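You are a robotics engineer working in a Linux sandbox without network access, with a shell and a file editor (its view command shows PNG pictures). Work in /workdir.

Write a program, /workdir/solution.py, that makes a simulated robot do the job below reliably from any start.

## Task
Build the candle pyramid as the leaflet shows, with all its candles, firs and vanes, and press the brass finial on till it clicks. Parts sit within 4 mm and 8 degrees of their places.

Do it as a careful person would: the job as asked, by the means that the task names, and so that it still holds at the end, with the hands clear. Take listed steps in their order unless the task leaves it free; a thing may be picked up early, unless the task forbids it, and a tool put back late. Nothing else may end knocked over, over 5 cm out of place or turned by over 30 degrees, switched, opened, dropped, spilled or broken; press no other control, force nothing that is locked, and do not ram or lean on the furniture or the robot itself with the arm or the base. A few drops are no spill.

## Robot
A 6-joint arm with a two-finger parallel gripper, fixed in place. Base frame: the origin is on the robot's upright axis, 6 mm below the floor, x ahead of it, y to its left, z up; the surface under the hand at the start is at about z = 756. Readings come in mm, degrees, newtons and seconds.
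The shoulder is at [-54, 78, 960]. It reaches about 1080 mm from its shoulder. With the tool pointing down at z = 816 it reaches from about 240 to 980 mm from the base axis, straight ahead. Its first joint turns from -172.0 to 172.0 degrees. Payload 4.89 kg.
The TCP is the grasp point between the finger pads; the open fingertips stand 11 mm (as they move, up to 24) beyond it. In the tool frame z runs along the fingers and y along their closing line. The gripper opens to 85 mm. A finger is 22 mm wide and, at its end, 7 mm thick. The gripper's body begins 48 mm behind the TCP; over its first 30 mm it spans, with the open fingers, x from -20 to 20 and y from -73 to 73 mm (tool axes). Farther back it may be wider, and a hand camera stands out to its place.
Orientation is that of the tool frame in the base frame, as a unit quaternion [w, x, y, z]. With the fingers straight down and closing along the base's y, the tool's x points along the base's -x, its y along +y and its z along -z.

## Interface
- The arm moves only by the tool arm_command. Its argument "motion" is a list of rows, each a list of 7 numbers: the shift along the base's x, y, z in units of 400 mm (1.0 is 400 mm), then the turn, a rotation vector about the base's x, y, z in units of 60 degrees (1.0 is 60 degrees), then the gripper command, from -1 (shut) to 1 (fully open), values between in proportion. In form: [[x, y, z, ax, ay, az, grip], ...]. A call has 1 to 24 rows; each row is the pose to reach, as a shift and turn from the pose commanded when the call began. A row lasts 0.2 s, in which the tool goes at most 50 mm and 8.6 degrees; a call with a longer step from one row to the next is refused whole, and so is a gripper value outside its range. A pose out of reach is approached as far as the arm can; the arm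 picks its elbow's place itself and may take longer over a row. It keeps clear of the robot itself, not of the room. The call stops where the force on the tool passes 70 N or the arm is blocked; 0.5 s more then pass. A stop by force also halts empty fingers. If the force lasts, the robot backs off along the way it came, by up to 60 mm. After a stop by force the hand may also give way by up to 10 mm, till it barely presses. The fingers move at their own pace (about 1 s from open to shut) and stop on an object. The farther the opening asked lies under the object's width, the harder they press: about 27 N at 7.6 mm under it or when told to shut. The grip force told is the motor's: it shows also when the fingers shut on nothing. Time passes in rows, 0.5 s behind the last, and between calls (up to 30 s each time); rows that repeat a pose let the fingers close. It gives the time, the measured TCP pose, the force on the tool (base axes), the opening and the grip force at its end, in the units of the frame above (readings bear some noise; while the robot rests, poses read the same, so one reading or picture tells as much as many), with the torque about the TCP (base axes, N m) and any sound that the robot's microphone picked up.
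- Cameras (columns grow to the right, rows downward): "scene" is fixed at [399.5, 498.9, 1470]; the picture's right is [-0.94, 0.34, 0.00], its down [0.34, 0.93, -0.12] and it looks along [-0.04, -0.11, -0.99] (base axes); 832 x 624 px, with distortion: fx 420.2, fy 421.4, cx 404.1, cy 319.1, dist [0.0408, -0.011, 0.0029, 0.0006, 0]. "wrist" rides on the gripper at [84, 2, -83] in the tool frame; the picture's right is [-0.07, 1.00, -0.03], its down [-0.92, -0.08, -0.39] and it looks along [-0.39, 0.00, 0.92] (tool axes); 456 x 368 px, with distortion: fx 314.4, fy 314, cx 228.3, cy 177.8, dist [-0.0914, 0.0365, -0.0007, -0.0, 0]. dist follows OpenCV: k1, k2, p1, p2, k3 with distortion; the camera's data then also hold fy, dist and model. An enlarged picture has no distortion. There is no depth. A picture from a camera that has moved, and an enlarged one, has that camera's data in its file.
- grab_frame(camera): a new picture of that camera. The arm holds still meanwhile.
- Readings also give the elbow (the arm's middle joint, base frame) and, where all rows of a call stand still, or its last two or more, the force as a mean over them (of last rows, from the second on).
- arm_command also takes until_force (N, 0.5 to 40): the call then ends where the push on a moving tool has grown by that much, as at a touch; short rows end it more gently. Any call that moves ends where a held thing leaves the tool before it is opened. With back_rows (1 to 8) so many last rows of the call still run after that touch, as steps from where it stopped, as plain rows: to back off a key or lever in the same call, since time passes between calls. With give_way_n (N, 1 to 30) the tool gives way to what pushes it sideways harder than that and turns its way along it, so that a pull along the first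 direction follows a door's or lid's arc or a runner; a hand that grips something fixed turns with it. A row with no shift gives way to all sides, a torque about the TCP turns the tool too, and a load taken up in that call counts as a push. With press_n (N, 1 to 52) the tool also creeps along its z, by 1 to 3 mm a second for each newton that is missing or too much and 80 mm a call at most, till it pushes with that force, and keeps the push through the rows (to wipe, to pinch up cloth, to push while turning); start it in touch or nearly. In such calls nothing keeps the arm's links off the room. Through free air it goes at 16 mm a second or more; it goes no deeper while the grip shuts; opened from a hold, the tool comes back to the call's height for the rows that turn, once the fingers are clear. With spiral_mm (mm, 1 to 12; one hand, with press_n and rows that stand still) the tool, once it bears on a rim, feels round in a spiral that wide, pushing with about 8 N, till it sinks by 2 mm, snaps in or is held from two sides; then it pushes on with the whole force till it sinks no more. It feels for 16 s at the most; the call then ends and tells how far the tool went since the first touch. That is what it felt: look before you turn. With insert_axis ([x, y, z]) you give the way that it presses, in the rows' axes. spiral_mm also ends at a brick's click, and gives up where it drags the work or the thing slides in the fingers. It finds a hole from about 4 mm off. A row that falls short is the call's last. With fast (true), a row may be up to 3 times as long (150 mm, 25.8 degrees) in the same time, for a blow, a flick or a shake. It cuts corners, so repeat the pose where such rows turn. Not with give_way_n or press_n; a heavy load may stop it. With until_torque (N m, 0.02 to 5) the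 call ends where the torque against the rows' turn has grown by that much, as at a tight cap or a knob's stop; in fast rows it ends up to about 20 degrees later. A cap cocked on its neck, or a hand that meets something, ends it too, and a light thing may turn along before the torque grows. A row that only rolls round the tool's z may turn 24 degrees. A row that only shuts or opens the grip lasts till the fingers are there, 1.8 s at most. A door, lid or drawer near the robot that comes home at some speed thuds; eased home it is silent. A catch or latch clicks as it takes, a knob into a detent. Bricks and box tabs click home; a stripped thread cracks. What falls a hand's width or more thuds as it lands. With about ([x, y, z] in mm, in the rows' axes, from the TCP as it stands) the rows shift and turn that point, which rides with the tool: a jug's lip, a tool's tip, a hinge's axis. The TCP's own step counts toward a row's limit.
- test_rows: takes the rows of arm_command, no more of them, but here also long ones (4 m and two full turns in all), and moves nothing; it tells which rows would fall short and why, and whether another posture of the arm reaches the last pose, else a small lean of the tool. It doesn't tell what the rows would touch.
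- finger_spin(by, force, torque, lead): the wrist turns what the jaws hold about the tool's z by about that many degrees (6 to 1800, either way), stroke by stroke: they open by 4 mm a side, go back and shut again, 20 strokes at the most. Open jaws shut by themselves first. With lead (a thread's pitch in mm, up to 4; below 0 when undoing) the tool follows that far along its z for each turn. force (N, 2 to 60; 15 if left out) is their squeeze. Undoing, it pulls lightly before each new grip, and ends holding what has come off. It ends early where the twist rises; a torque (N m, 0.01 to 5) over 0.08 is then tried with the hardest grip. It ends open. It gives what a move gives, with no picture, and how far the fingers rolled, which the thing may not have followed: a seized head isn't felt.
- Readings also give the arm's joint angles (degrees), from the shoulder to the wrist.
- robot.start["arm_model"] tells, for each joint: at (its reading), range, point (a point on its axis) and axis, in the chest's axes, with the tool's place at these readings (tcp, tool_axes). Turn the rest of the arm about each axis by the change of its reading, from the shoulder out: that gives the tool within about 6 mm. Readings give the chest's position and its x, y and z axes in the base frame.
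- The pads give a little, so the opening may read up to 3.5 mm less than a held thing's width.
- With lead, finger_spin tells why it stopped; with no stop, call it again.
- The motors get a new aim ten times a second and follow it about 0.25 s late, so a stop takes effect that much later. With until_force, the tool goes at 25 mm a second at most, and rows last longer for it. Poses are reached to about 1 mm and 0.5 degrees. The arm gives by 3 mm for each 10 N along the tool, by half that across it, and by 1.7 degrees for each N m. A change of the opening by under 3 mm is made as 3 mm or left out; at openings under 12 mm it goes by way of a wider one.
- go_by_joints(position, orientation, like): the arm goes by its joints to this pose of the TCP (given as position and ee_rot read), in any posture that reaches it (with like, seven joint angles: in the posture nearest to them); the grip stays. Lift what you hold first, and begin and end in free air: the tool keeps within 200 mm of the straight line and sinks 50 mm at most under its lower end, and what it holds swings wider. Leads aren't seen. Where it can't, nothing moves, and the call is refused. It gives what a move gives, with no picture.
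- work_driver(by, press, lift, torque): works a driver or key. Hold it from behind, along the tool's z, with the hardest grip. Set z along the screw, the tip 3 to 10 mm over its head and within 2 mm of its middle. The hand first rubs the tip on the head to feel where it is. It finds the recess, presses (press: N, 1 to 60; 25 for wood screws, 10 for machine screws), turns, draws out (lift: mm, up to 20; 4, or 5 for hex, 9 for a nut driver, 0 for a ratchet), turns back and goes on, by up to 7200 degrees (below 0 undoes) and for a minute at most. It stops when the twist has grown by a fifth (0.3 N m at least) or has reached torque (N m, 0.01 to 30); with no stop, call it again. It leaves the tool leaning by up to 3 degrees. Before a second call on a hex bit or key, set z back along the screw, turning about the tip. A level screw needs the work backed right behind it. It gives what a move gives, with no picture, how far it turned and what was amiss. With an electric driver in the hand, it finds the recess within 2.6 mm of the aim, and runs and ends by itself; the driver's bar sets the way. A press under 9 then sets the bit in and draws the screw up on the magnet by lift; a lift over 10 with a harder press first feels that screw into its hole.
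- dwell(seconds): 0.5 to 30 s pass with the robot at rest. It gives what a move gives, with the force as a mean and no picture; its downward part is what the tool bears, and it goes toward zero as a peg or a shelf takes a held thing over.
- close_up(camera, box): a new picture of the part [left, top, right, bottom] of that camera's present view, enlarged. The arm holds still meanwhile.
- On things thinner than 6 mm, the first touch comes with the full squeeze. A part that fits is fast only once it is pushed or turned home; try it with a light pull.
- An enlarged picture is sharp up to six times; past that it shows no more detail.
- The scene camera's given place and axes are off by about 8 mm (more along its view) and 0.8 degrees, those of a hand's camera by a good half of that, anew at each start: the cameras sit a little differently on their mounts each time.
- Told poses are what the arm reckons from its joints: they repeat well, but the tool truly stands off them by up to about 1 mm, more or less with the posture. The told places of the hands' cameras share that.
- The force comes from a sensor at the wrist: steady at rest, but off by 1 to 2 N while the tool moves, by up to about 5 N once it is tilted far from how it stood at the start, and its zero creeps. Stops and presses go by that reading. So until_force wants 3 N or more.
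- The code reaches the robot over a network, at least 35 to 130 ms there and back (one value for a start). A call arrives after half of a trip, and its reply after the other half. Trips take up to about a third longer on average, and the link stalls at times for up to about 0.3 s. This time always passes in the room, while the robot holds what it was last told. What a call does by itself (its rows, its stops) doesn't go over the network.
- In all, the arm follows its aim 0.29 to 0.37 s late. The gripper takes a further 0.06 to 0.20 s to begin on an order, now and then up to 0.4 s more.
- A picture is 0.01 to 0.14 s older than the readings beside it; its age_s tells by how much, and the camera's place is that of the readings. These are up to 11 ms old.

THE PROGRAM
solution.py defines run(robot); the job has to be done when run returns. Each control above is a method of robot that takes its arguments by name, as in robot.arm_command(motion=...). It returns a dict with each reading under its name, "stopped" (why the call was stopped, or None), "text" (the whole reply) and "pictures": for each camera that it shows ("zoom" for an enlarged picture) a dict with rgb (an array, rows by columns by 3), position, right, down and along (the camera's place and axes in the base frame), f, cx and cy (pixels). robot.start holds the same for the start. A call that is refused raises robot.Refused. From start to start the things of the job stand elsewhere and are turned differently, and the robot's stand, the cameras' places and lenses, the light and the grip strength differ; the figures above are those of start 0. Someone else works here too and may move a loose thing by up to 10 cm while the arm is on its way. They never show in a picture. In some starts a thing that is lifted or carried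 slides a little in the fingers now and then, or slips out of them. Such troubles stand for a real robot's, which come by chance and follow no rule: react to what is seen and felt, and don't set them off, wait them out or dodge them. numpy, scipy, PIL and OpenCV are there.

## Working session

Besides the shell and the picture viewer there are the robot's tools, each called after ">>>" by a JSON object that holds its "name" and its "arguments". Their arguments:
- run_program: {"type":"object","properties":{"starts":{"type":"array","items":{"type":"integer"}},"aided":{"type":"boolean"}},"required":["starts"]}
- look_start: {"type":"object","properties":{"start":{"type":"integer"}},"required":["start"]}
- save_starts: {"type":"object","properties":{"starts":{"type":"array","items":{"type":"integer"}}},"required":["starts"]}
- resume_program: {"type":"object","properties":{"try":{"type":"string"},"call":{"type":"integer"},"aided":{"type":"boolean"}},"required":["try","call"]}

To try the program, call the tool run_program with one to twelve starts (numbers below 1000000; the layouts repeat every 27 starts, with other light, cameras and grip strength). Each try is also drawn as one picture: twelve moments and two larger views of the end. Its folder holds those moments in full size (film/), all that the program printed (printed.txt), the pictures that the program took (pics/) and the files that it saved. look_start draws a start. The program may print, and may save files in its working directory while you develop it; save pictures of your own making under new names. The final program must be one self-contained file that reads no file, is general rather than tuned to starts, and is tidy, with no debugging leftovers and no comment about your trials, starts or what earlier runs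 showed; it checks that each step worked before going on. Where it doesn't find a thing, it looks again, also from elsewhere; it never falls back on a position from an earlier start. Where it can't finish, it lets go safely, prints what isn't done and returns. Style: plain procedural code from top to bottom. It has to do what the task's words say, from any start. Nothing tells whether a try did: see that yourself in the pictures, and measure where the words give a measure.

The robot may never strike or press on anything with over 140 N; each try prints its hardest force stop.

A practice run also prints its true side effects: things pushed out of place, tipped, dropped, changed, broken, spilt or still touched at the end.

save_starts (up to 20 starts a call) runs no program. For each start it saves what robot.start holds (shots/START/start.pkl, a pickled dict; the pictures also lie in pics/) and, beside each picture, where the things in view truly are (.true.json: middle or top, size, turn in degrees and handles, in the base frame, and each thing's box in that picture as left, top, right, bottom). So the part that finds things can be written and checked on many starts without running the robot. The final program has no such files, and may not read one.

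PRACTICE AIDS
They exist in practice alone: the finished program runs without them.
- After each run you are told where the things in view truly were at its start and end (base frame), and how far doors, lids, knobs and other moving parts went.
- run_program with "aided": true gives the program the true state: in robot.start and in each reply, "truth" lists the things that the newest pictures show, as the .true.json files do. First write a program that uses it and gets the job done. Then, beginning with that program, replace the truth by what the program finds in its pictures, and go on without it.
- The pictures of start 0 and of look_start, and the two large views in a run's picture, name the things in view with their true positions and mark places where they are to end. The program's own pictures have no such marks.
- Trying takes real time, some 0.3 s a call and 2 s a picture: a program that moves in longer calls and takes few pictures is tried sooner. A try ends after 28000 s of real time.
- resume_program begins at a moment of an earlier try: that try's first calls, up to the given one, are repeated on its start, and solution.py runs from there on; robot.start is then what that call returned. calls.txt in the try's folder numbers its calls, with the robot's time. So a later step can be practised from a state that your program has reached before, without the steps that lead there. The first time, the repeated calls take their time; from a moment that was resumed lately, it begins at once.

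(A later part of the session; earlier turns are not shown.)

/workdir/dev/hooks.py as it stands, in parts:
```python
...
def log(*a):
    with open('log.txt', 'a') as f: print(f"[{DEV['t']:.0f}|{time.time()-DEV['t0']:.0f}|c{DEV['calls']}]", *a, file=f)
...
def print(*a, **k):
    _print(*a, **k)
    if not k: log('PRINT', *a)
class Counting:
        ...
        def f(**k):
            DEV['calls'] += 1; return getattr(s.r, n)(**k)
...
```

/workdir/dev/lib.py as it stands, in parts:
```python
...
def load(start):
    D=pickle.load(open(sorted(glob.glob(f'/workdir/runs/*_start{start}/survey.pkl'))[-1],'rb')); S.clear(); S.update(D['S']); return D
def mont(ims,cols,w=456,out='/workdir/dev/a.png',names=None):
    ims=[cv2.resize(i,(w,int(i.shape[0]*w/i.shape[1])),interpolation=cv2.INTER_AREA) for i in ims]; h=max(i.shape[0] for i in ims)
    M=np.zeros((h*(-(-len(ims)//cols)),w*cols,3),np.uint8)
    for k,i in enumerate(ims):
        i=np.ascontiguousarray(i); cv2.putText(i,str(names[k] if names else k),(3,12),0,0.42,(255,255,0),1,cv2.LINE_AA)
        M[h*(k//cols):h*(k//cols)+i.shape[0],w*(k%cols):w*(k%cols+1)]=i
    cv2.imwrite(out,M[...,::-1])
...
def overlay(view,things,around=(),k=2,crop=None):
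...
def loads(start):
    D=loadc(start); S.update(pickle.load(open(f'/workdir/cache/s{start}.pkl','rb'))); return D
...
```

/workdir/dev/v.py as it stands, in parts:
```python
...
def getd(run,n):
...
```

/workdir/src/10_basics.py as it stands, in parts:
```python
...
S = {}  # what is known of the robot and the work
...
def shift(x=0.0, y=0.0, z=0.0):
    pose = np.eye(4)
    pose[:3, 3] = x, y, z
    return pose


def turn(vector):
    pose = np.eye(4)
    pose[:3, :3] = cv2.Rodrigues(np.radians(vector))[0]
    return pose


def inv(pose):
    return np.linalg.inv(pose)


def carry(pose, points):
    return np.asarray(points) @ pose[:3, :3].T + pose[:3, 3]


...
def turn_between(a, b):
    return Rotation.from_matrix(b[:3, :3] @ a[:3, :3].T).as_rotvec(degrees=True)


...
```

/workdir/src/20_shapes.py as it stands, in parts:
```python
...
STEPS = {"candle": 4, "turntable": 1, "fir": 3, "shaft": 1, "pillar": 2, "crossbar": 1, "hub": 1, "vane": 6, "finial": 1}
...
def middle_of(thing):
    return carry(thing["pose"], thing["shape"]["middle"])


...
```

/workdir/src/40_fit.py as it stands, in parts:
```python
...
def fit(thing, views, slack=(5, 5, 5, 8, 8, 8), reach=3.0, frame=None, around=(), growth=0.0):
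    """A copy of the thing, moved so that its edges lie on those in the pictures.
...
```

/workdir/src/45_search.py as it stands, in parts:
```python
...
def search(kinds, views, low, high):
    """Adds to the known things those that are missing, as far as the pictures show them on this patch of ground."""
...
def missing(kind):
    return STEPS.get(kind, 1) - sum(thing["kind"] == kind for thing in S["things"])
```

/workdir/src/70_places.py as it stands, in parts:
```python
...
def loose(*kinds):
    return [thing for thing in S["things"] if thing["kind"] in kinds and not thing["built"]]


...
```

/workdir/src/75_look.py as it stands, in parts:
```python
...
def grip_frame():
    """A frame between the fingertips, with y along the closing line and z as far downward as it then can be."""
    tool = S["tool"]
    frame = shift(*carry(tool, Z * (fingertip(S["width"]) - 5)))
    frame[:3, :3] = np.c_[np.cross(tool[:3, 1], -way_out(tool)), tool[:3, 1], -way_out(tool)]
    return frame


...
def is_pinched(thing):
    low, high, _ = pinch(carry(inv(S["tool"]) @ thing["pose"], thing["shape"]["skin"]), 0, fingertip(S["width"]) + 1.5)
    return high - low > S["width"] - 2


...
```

View /workdir/dev/a.png

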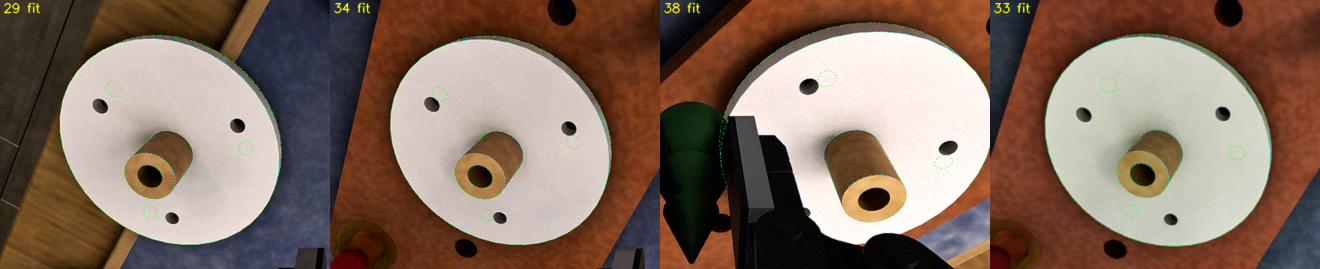

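```bash
cd /workdir; grep -E "plan finial|fit finial 2" runs/017_start165/log.txt | sed -n 1,6p | cut -c1-150; awk '/===== finial/{f=1} f' runs/017_start180/log.txt | grep -v "  mv" | grep -E "finial|hold" | head -22 | cut -c1-175; python3 dev/v.py 017_start187 4 330 73:0 74 017_start165 $(grep "fit finial 2" runs/017_start165/log.txt | sed -n 1,2p | sed -E 's/.*#([0-9]+) .*/\1:0/')
```

```text
[754|992|c549] #72 fit finial 2 d[-0.24 -1.06 -0.72] r[-3.3 -0.4 -3.6] s0.72 m1.11 n105 tilt89.5 z8.1
[754|1012|c549] plan finial [-183.   26.    8.] cost 50 w 25.5 lean 26 seat None tip [-5.4 -2.5 12.7]
[833|1092|c575] #75 fit finial 2 d[0.6  0.72 0.95] r[-2.6  4.7 -0.9] s0.80 m1.21 n104 tilt89.5 z9.0
[833|1120|c575] plan finial [-184.   28.    9.] cost 43 w 25.5 lean 1 seat None tip [-7.7 -3.6 12.7]
[890|1182|c589] #77 fit finial 2 d[-0.7   7.92 -0.67] r[ -0.4   0.6 -10. ] s0.80 m1.25 n103 tilt89.5 z8.3
[890|1204|c589] plan finial [-185.   36.    8.] cost 49 w 25.5 lean 21 seat None tip [-6.   0.  12.7]
[628|791|c494] ===== finial
[652|822|c500] #68 fit finial 2 d[ 1.21 -0.93  0.62] r[-1.9  3.2 -4.5] s0.78 m1.30 n104 tilt89.5 z8.9
[652|840|c500] plan finial [102. -68.   9.] cost 11 w 35.9 lean 4 seat None tip [ 3.8 -7.2 17.9]
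[672|850|c503] #69 fit finial 1 d[ 0.05  0.03 -0.01] r[-0.   0.   0.1] s0.82 m1.37 n53 tilt89.5 z8.9
[680|861|c509] #70 hold d[-0.05  1.09  0.02] r[ 1.  -0.   0.2] s0.80 g0.06 | slid d[-0.33  1.02  0.37] r[0.9 0.1 0.2] s0.82 g0.09 
[683|867|c511] #71 hold d[ 0.27 -0.23  0.44] r[-0.1 -0.2  0.6] s0.75 g0.22 | slid d[ 0.45 -0.18  0.32] r[-0.2 -0.7  0.5] s0.81 g0.32 
[695|881|c519] #72 fit finial 2 d[-0.18  0.18 -0.84] r[-0.3  2.1  1.4] s0.79 m1.32 n104 tilt89.6 z8.5
[695|881|c519] ===== finial
[704|892|c525] #73 fit finial 2 d[-0.42 -0.12  0.32] r[-1.2  3.7  0.1] s0.75 m1.25 n102 tilt89.7 z8.9
[704|896|c525] plan finial [-150.  -90.    9.] cost 42 w 17.9 lean 50 seat None tip [-3.7  1.  10.2]
[711|900|c528] #74 fit finial 1 d[ 0.03  0.35 -0.02] r[-0.  -0.   0.1] s0.70 m1.17 n53 tilt89.7 z8.9
[719|911|c534] #75 hold d[0.45 0.06 0.27] r[-0.   0.3 -0.1] s0.67 g-0.02 | slid d[0.41 0.04 0.54] r[ 0.1 -0.  -0.1] s0.74 g0.10 
[725|926|c536] #76 hold d[-0.47 -0.68 -0.4 ] r[ 1.9 -0.1 -0.3] s0.22 g-0.11 | slid d[-0.04 -0.51 -1.52] r[  1.5 -14.7  -1.2] s0.44 g0.28 SLID d[-0.65 -0.53 -0.81] r[  2.1 -12.
[729|931|c538] #77 hold d[-0.21  0.2  -0.21] r[ 0.9 -0.2 -1.1] s0.47 g0.14 | slid d[-0.31  0.2  -0.12] r[ 1.1 -0.4 -0.7] s0.49 g0.19 
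[740|944|c546] #78 fit finial 2 d[  4.52   0.54 -10.77] r[-14.7   4.3   2.3] s0.24 m0.40 n105 tilt15.3 z-10.9
[740|944|c546] ===== finial
[748|951|c552] #79 fit finial 2 d[-7.78 -2.6  14.94] r[20.  15.3  5.9] s0.26 m0.44 n104 tilt19.1 z4.5
[748|952|c552] plan finial [ -92. -138.   21.] cost 9 w 17.9 lean 9 seat None tip [ 1.2 -1.2  5.1]
[754|955|c555] #80 fit finial 1 d[ 0.12 -0.5  -0.  ] r[-0. -0. -0.] s0.11 m0.18 n53 tilt19.1 z4.5
[754|955|c555] PRINT Setback: a finial is not where it was.
[772|970|c567] #81 search finial [(array([86., -8., 28.]), np.float64(0.42))]
[817|1025|c585] #84 fit finial 1 d[ 1.7  -1.79 -0.3 ] r[ 0.5  0.2 -1.1] s0.16 m0.18 n45 tilt117.9 z36.6
```

View /workdir/dev/a.png

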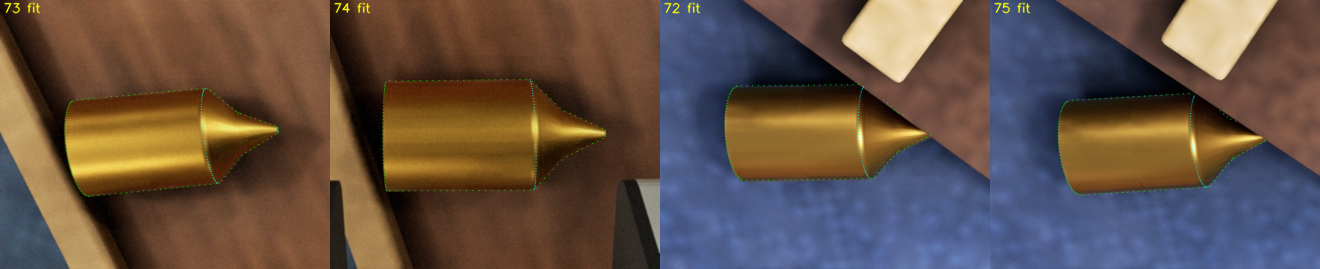

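```bash
cd /workdir; awk '/c1010/{f=1} f' runs/017_start180/log.txt | grep -v "  mv" | grep -E "finial|hold|insert" | sed -E 's/\| slid.*g-?[0-9.]+ (SLID|$)/\1/' | cut -c1-150 | sed -n 7,40p; python3 dev/v.py 017_start180 5 270 75:1 75:0 76:0 77:0 78:0
```

```text
[1723|2983|c1035] #155 fit finial 2 d[-0.78 -0.58 -2.81] r[ 0.5 -0.3  0.5] s0.80 m1.34 n104 tilt89.8 z8.4
[1723|2983|c1035] ===== finial
[1731|2991|c1041] #156 fit finial 2 d[-0.3  -0.04  0.52] r[ 4.5 -4.3 -0.1] s0.79 m1.32 n102 tilt89.7 z8.8
[1731|2992|c1041] plan finial [-301. -106.    9.] cost 39 w 17.9 lean 50 seat None tip [-3.8  0.  10.2]
[1736|2996|c1044] #157 fit finial 1 d[ 0.   -0.04 -0.01] r[ 0.  0. -0.] s0.79 m1.31 n52 tilt89.7 z8.8
[1745|3006|c1050] #158 hold d[-0.19 -0.31 -0.04] r[-0.2 -0.   0.4] s0.75 g0.09 
[1750|3015|c1052] #159 hold d[ 0.57 -0.35  0.52] r[0.5 0.2 0.1] s0.40 g0.15 
[1762|3033|c1060] #160 fit finial 2 d[-1.09 10.49  2.8 ] r[-16.6   9.1   3.8] s0.18 m0.28 n105 tilt18.9 z6.0
[1762|3033|c1060] PRINT Setback: the finial did not stay where it was put.
[1766|3035|c1062] ===== finial
[1782|3049|c1072] #161 search finial [(array([-297.,   59.,    7.]), np.float64(0.67))]
[1791|3058|c1078] #162 fit finial 2 d[-0.19  0.    1.46] r[-0.8  2.4  1.9] s0.73 m1.20 n102 tilt89.5 z8.4
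[1791|3059|c1078] plan finial [-297.   59.    8.] cost 41 w 17.9 lean 50 seat None tip [-3.7 -1.  10.2]
[1796|3062|c1081] #163 fit finial 1 d[-0.06 -0.5  -0.01] r[ 0.  -0.   0.4] s0.75 m1.24 n53 tilt89.5 z8.3
[1804|3074|c1087] #164 hold d[0.06 0.48 0.02] r[-0.3  0.  -0.1] s0.78 g0.15 
[1812|3083|c1090] #165 hold d[ 0.05 -0.36 -0.02] r[-0.4  0.2  0.3] s0.77 g0.00 
[1824|3097|c1098] #166 fit finial 2 d[-0.5  -0.08 -0.29] r[-0.1 -0.1 -2. ] s0.69 m1.06 n105 tilt0.1 z-0.1
[1824|3097|c1098] ===== finial
[1830|3103|c1104] #167 fit finial 2 d[ 0.25 -0.12 -0.57] r[-0.   0.2 -2.1] s0.70 m1.02 n105 tilt0.1 z-0.7
[1830|3103|c1104] plan finial [-135. -105.   17.] cost 8 w 17.9 lean 0 seat 0 tip [ 0.   0.  13.8]
[1834|3106|c1107] #168 fit finial 1 d[ 0.3   0.11 -0.01] r[-0.  0. -0.] s0.72 m1.14 n53 tilt0.1 z-0.7
[1842|3116|c1113] #169 hold d[-0.08 -0.43 -0.18] r[-0.5  0.3  0.1] s0.77 g0.04 
[1844|3118|c1114] PRINT Setback: a finial slipped out of the fingers.
[1846|3120|c1116] ===== finial
[1863|3132|c1126] #170 search finial [(array([-137., -108.,   17.]), np.float64(0.82))]
[1872|3140|c1132] #171 fit finial 2 d[0.33 0.18 0.17] r[ 0.2 -0.  -4.4] s0.63 m0.92 n105 tilt0.0 z-0.4
[1872|3140|c1132] plan finial [-137. -107.   18.] cost 9 w 17.9 lean 0 seat 0 tip [ 0.   0.  13.8]
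[1876|3143|c1135] #172 fit finial 1 d[-0.08  0.14 -0.01] r[-0.  0.  0.] s0.70 m1.13 n53 tilt0.1 z-0.4
[1885|3153|c1141] #173 hold d[-0.07  0.2  -0.07] r[-0.2  0.1  0.1] s0.73 g0.08 
[1894|3164|c1149] #176 hold d[ 0.03 -0.19  0.03] r[-0.2  0.2 -0.1] s0.61 g-0.11 
[1907|3188|c1162] insert finial [0. 0.] got [-0.46  0.67 -0.18]
[1914|3197|c1169] #177 fit finial 2 d[-0.48  0.22  0.18] r[-0.2 -0.  -0.4] s0.62 m0.78 n105 tilt0.1 z168.3
[1914|3197|c1169] seated finial [-0.03  0.3   0.1 ] tilt 0.1 yaw -120.6
```

View /workdir/dev/a.png

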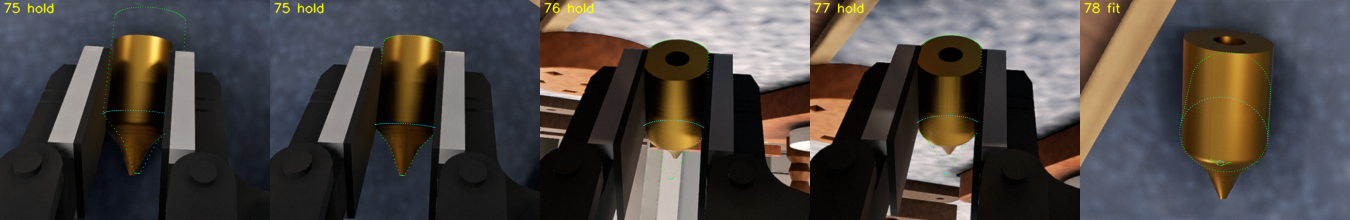

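```bash
cd /workdir; cat dev/t_hold.py; cat > /tmp/p3.py <<'E'
import sys; sys.argv=['x']
exec(open('/workdir/dev/v.py').read())
ims=[]
for run,n in (('017_start180',76),('017_start180',159)):
    d=getd(run,n); v=d['views'][0]; t=d['before']; S.update(tool=v['hand'],width=v['width']); F=grip_frame(); R=[]
    for x,z,p in itertools.product(range(-12,13,4),range(-8,13,4),range(-90,91,10)):
        st=F@shift(x,0,z)@turn(Y*p)@inv(F)@t['pose']; f=fit(dict(t,pose=st),[v],(3,1,3,2,8,2),3,F,d['around']); s=inv(F)@f['pose']@inv(t['pose'])@F
        R.append((f['support'],s[:3,3].round(1),turn_between(np.eye(4),s).round(0),(middle_of(f)-middle_of(t)).round(1),is_pinched(f),f['shown'],f))
    R.sort(key=lambda r:-r[0])
    for r in R[:40:8]: print(r[:-1])
    print('com in frame',carry(inv(F)@t['pose'],[0,0,14]))
    ims.append(overlay(v,[R[0][-1]]))
mont(ims,2,400)
E
OMP_NUM_THREADS=1 python3 /tmp/p3.py
```

```text
"""t_hold.py RUN[:n..] ; old dumps: pairs of checks serve as each other's reference"""
exec(open('/workdir/dev/v.py').read())
def delta(a, b, R=np.eye(3)): return f"d{((middle_of(b)-middle_of(a))@R).round(1)} r{(turn_between(a['pose'], b['pose'])@R).round(1)} s{b['support']:.2f} g{b['gain']:.2f}"
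def job(a):
    global log_hold,hold_view
    run,*ks=a.split(':'); out=[]; prev=None; stats=[]
    def log_hold(t,firm,slid,f,views):
        R=S['tool'][:3,:3]; stats.append((firm['support'],firm['gain'],slid['gain']-firm['gain']))
        if ks or f is not firm or firm['gain']<-.2 or firm['support']<.33: out.append(f"{run[-3:]} {k} {t['kind']} {delta(t,firm,R)} | "+(delta(t,slid,R) if f is firm else 'SLID '+delta(t,f,R)))
    def test(d,ref,pose):
        global hold_view
        v=d['views'][0]; S.update(held=d['me'],tool=v.get('hand',v['tool']),width=v['width'],things=d['things']); hold_view=lambda:v; d['me'].update(view=dict(ref,hand=ref.get('hand',ref['tool'])),pose=pose)
        try: check_hold()
        except Mishap as e: out.append(str(e))
    for k in ks or range(1,len(glob.glob(f'/workdir/runs/{run}*/d/*.pkl'))+1):
        d=getd(run,k)
        if d['tag']=='hold':
            if len(d['views'])>1: test(d,d['views'][1],d['before']['pose'])
            elif prev and abs(d['before']['in hand']-prev['before']['in hand']@inv(prev['before']['pose'])@prev['found']['pose']).max()<.01:
                h=prev['before']['in hand']; test(d,prev['views'][0],d['views'][0]['tool']@h); k=f'{k}rev'; test(prev,d['views'][0],prev['before']['pose'])
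            prev=d
    st=np.array(stats); return '\n'.join(out+[f'{run} n{len(st)} support {np.percentile(st[:,0],[5,50])} gain {np.percentile(st[:,1],[5,95])} diff {np.percentile(st[:,2],[50,95])}'])
print('\n'.join(pmap(job,sys.argv[1:])))
(np.float64(0.7864893283880148), array([ 0.8, -0.1, -7.8]), array([-0., 51.,  0.]), array([-0.5, -0.3,  1.1]), np.True_, np.float64(53.19999999999999))
(np.float64(0.7822017348507905), array([ 0.8, -0.1, -7.8]), array([-0., 51.,  0.]), array([-0.5, -0.3,  1. ]), np.True_, np.float64(53.1081081081081))
(np.float64(0.7788880674601276), array([ 0.7, -0.1, -7.8]), array([-0., 51.,  0.]), array([-0.4, -0.2,  1. ]), np.True_, np.float64(52.95302013422817))
(np.float64(0.777984454714813), array([ 1.1, -0.1, -7.9]), array([-0., 52.,  0.]), array([-0.8, -0.3,  1.1]), np.True_, np.float64(52.999999999999986))
(np.float64(0.7760128443800693), array([ 0.6, -0.1, -7.7]), array([ 0., 52.,  0.]), array([-0.4, -0.2,  1. ]), np.True_, np.float64(52.80821917808218))
com in frame [-6.86  0.15  0.33]
(np.float64(0.8373448447481433), array([ 0.1, -0. , -3.7]), array([ 1., 36., -0.]), array([ 0.4,  0.4, -1.2]), np.True_, np.float64(48.91719745222929))
(np.float64(0.8327179251286538), array([ 0.2, -0.1, -3.7]), array([ 1., 36., -1.]), array([ 0.4,  0.4, -1.1]), np.True_, np.float64(48.86792452830189))
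(np.float64(0.8312328275100047), array([ 0.1, -0. , -3.7]), array([ 1., 36.,  0.]), array([ 0.5,  0.5, -1.2]), np.True_, np.float64(48.91719745222929))
(np.float64(0.8294191361945825), array([ 0.4, -0. , -3.7]), array([ 1., 36., -0.]), array([ 0.2,  0.3, -1.1]), np.True_, np.float64(48.98734177215189))
(np.float64(0.8267345464213346), array([-0. , -0.1, -3.6]), array([ 1., 36., -1.]), array([ 0.6,  0.6, -1.2]), np.True_, np.float64(48.79746835443038))
com in frame [-7.04  0.14  0.35]
```

View /workdir/dev/a.png

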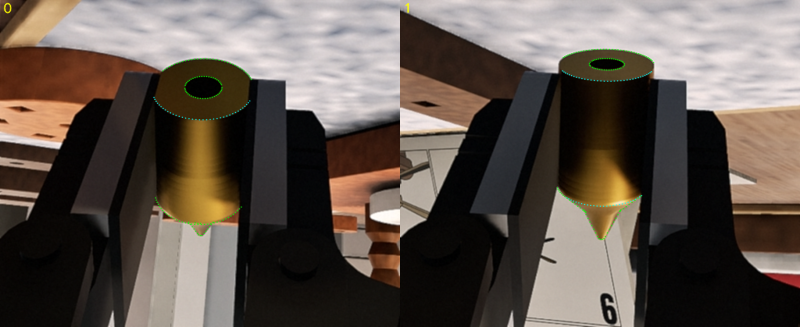

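```bash
cd /workdir; cat > dev/t_stats.py <<'E'
import re,glob,sys,numpy as np,collections
D=collections.defaultdict(list)
for f in sum([glob.glob(f'/workdir/runs/{r}*/log.txt') for r in sys.argv[1:]],[]):
    if any(k in f for k in ('171','135','144')): continue
    for l in open(f):
        m=re.search(r'#(\d+) fit (\w+) (\d) .* s([\d.]+) m([\d.]+) n(\d+)',l)
        if m: D[m[2],m[3]].append((float(m[4]),float(m[5]),f.split('/')[-2][-3:]+'#'+m[1]))
for k in sorted(D):
    a=sorted(D[k]); print(*k,len(a),'med %.2f'%a[len(a)//2][0],' '.join(f'{s:.2f}/{m:.2f}:{n}' for s,m,n in [x for x in a if .2<x[1] and x[0]<.45 or .2<x[0] and x[1]<.42][:7]))
E
python3 dev/t_stats.py 015 017
```

```text
base 2 81 med 0.70 0.43/0.32:139#34 0.44/0.41:187#33
candle 1 54 med 0.86 
candle 2 105 med 0.84 
crossbar 1 6 med 0.83 
crossbar 2 28 med 0.80 
finial 1 46 med 0.72 0.26/0.27:187#81 0.46/0.17:139#21 0.70/0.28:139#91
finial 2 84 med 0.72 0.18/0.28:180#160 0.24/0.40:180#78 0.26/0.44:180#79 0.34/0.47:180#85 0.35/0.58:180#93 0.39/0.65:180#94 0.81/0.03:180#105
fir 1 64 med 0.65 0.55/0.24:162#14
fir 2 97 med 0.65 
hub 1 8 med 0.88 
hub 2 118 med 0.70 
pillar 1 29 med 0.57 0.48/0.27:139#45 0.49/0.26:139#65 0.49/0.28:139#22 0.50/0.26:139#44 0.51/0.27:139#58 0.62/0.41:165#61 0.65/0.41:165#67
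pillar 2 58 med 0.58 0.48/0.39:139#8 0.56/0.38:165#60 0.61/0.39:165#14 0.62/0.38:165#66 0.62/0.41:139#1
shaft 1 17 med 0.73 0.84/0.18:165#33
shaft 2 41 med 0.76 0.54/0.40:174#163
turntable 1 12 med 0.89 
turntable 2 81 med 0.83 
vane 1 67 med 0.76 0.40/0.32:155#162
vane 2 126 med 0.75 0.23/0.23:155#150 0.24/0.17:155#148 0.26/0.24:155#158 0.30/0.16:155#152 0.30/0.24:155#154
```

```bash
cd /workdir; grep -E "#(105|106|107) |search" runs/017_start180/log.txt | cut -c1-170;  grep -E "search" runs/017_start165/log.txt | cut -c1-170; python3 dev/v.py 017_start180 3 440 81:0r 81:2r 105:0
```

```text
[772|970|c567] #81 search finial [(array([86., -8., 28.]), np.float64(0.42))]
[1313|2436|c736] #105 fit finial 2 d[19.94  7.56  6.13] r[-4.6 15.2 14.2] s0.81 m0.03 n34 tilt164.6 z36.4
[1331|2451|c748] #106 search finial [(array([ -87., -135.,    8.]), np.float64(0.65))]
[1341|2461|c754] #107 fit vane 2 d[-0.11 -0.29  0.27] r[ 0.2 -0.6  0. ] s0.62 m0.62 n102 tilt31.5 z4.6
[1782|3049|c1072] #161 search finial [(array([-297.,   59.,    7.]), np.float64(0.67))]
[1863|3132|c1126] #170 search finial [(array([-137., -108.,   17.]), np.float64(0.82))]
[804|1049|c569] #74 search finial [(array([-184.,   27.,    8.]), np.float64(0.68))]
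[1059|1434|c682] #88 search finial [(array([-186.,   41.,    8.]), np.float64(0.6))]
[1352|1910|c787] #103 search finial [(array([-174.,  112.,    8.]), np.float64(0.58))]
```

View /workdir/dev/a.png

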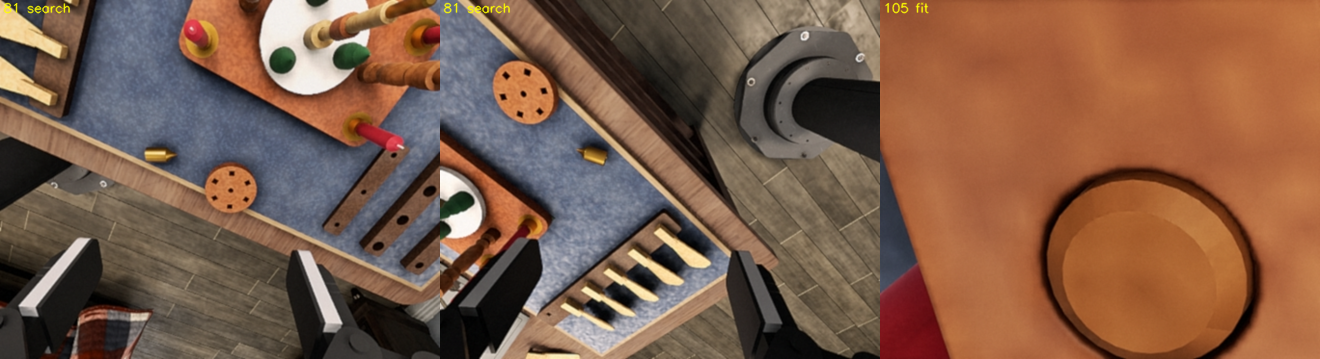

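```bash
cd /workdir; cat > /tmp/p2.py <<'E'
exec(open('/workdir/dev/lib.py').read())
R=[]
for s in range(108,135):
  loads(s); sc=S['scale']; r=loose('vane rack')[0]
  R.append(carry(inv(S['ground']),S['base']['pose'][:3,3])/sc-carry(inv(S['ground']),r['pose'][:3,3])/sc+[-221,0,0])
R=np.array(R); print(R.mean(0),R.std(0))
E
OMP_NUM_THREADS=1 python3 /tmp/p2.py; awk '/cost 45/{f=1} f' runs/017_start174/log.txt | grep -v "  mv" | grep -v stuck| head -12 | sed -E 's/\| slid.*g-?[0-9.]+ (SLID|$)/\1/' | cut -c1-150; grep -B7 "met something" runs/017_start162/log.txt | cut -c1-150 | grep -v "mv  \["; n=$(awk '/cost 45/{f=1} f' runs/017_start174/log.txt | grep -E "hold|stuck" | sed -E 's/.*#([0-9]+) .*/\1:0/' | head -3); echo $n; python3 dev/v.py 017_start174 3 440 $n
```

```text
[ 0.09 44.94 17.81] [0.08 0.08 0.26]
[823|1072|c639] plan vane [-322. -158.    0.] cost 45 w 14.5 lean 38 seat 2 tip [ 6.8 -0.8  5.7]
[827|1075|c642] #92 fit vane 1 d[ 0.07 -0.45  0.01] r[ 0.   0.  -0.2] s0.68 m0.68 n50 tilt46.3 z2.6
[836|1082|c648] #93 hold d[-0.01 -0.09 -0.06] r[-0.4 -0.  -0. ] s0.34 g-0.04 
[842|1089|c652] #94 fit hub 2 d[-0.1  -0.36 -0.67] r[-0.   0.   0.1] s0.76 m0.76 n112 tilt0.6 z151.3
[844|1091|c654] #95 hold d[-0.14 -1.56 -0.2 ] r[-2.  -0.1  2. ] s0.35 g0.04 
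[848|1100|c658] insert vane [0. 0.] got [ 0.86 -0.41  9.93]
[853|1111|c663] insert vane [-0.2  0. ] got [ 0.19 -0.43 10.13]
[857|1124|c668] insert vane [-0.4  0.2] got [ 0.12  0.78 10.23]
[862|1139|c674] insert vane [-0.6  0. ] got [-0.49 -0.21  9.93]
[866|1152|c679] insert vane [-1.   0.4] got [-0.85  0.28 10.23]
[871|1165|c685] insert vane [1.  0.6] got [1.29 0.93 9.43]
[876|1177|c690] insert vane [-1.4 -0.6] got [-0.7  -0.89 10.13]
[922|1450|c762]   mv {'until_force': 4} [392.1 392.8 797.5] e [-0.1  0.2  3.9] F [0.6 0.5 0.3] T [-0.11, 0.07, 0.02] w 21.6 stopped in row 17: the for
[928|1456|c765] ===== fir
[941|1467|c772] #120 fit fir 2 d[-0.41 -0.24 -0.06] r[ 0.1 -0.3  0.2] s0.71 m0.89 n119 tilt0.1 z0.2
[941|1468|c772] plan fir [-285.   89.   26.] cost 11 w 21.6 lean 0 seat 1 tip [0.  0.  9.7]
[948|1473|c775] #121 fit fir 1 d[ 1.08 -0.02  0.01] r[0.  0.1 0. ] s0.65 m0.82 n59 tilt0.1 z0.2
[952|1475|c776]   mv {'until_force': 6} [290.1 553.1 812.9] e [-0.3 -0.1 -0.5] F [0.2 0.6 0.6] T [-0.12, 0.01, 0.01] w 28.8  
[953|1477|c777]   mv {'until_force': 5} [290.3 553.9 807.7] e [-0.1  0.7 10.3] F [0.5 0.9 0.9] T [-0.08, 0.03, -0.01] w 28.8 stopped in row 6: the for
[953|1477|c777] PRINT Setback: the fingers met something on the way to a fir.
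--
[1374|2219|c1156] ===== fir
[1378|2224|c1158] #186 fit vane 1 d[0. 0. 0.] r[0. 0. 0.] s0.00 m0.00 n0 tilt33.2 z4.3
[1384|2229|c1162] #187 fit fir 2 d[-0.73  0.2  -0.35] r[-0.   0.  -0.3] s0.71 m0.88 n119 tilt0.1 z-0.1
[1384|2229|c1162] plan fir [-285.   90.   26.] cost 11 w 21.6 lean 0 seat 0 tip [ 0.  -0.   9.7]
[1392|2236|c1166] #188 fit fir 1 d[ 0.77 -0.74  0.01] r[ 0.1 -0.   0. ] s0.65 m0.82 n60 tilt0.1 z-0.1
[1395|2238|c1167]   mv {'until_force': 6} [290.5 552.8 813. ] e [ 0.   0.2 -0.1] F [-0.6  0.   0.8] T [-0.03, -0.1, 0.01] w 27.7  
[1397|2240|c1168]   mv {'until_force': 5} [290.1 552.7 811.7] e [-0.4  0.1 14.6] F [-0.1  0.1  1.6] T [-0.14, 0.0, 0.01] w 27.7 stopped in row 4: the 
[1397|2240|c1168] PRINT Setback: the fingers met something on the way to a fir.
93:0 95:0 96:0
```

View /workdir/dev/a.png

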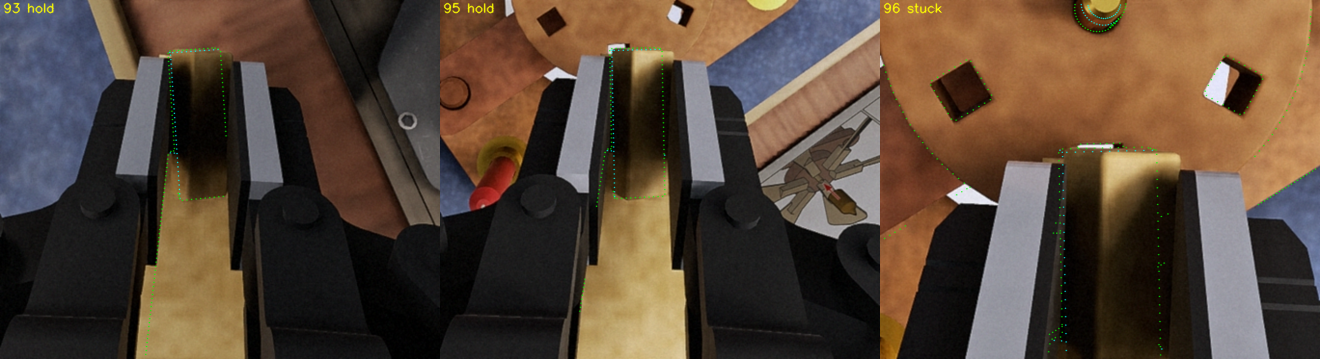

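```bash
cd /workdir; cat > /tmp/p3.py <<'E'
import sys; sys.argv=['x']
exec(open('/workdir/dev/v.py').read())
d=getd('017_start162',120)
for t in S['things']: print(t['kind'],carry(inv(S['ground']),middle_of(t)).round(),round(t.get('merit',0),2),end='; ')
mont([overlay(v,S['things'],S['things']) for v in d['views']],2,400)
print()
for r in glob.glob('/workdir/runs/01[57]*/st'):
    f=min(glob.glob(r+'/*.pkl'),key=lambda f:int(os.path.basename(f)[:-4])); st=pickle.load(open(f,'rb')); S['things']=st['things']
    print(r[-6:-3],[(k,missing(k)) for k in [*STEPS,'leaflet'] if missing(k)],[(t['kind'],round(float(t['merit']),2)) for t in st['things'] if t.get('merit',1)<.5 and t['kind'] in STEPS])
E
OMP_NUM_THREADS=1 python3 /tmp/p3.py
```

```text
base [-1. 41. 16.] 1.0; fir rack [151. -61.   4.] 0.79; vane rack [-208.    0.    7.] 0.61; candle rack [212. -46.   7.] 0.6; pillar rack [282. -56.   7.] 0.56; leaflet [ 15. 254. 119.] 0.56; crossbar [269. 121.   6.] 0.83; fir [-285.   90.   26.] 1.0; candle [-90.  86.  55.] 1.0; vane [-244. -117.   15.] 0.74; vane [-244.   24.   15.] 0.73; vane [-244.  -70.   15.] 0.73; turntable [-1. 41. 36.] 1.0; candle [87. 85. 55.] 1.0; vane [-244.  -23.   15.] 0.71; candle [86. -5. 55.] 1.0; hub [  19. -145.    7.] 0.69; candle [-90.  -4.  55.] 1.0; pillar [259.  13.  61.] 0.67; fir [-150.  -45.   26.] 1.0; pillar [282. -56.  61.] 0.63; shaft [ 282. -113.   67.] 0.57; fir [ 75. -75.  26.] 1.0; vane [-280.  239.   -1.] 0.68; finial [ 174. -180.    1.] 1.0; vane [-83. 168.  14.] 0.32; 
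182 [] [('shaft', 0.5), ('finial', 0.5)]
136 [] []
149 [] []
135 [] [('fir', 0.48), ('finial', 0.35)]
187 [] [('shaft', 0.5), ('pillar', 0.49), ('pillar', 0.48), ('fir', 0.47), ('finial', 0.45), ('fir', 0.44)]
171 [] [('fir', 0.49)]
180 [] []
138 [] [('vane', 0.32)]
174 [] [('fir', 0.47), ('fir', 0.44)]
144 [] [('candle', 0.49), ('pillar', 0.48), ('fir', 0.47), ('vane', 0.46), ('shaft', 0.46), ('finial', 0.46), ('pillar', 0.43), ('fir', 0.43), ('fir', 0.42), ('candle', 0.41), ('candle', 0.41), ('candle', 0.34)]
165 [('pillar', 1)] [('finial', 0.45), ('shaft', 0.38), ('pillar', 0.33)]
155 [] []
139 [] [('pillar', 0.4), ('pillar', 0.4)]
170 [] [('vane', 0.5)]
162 [] [('finial', 0.47), ('vane', 0.32)]
153 [] [('pillar', 0.5), ('fir', 0.49), ('shaft', 0.48), ('finial', 0.47)]
```

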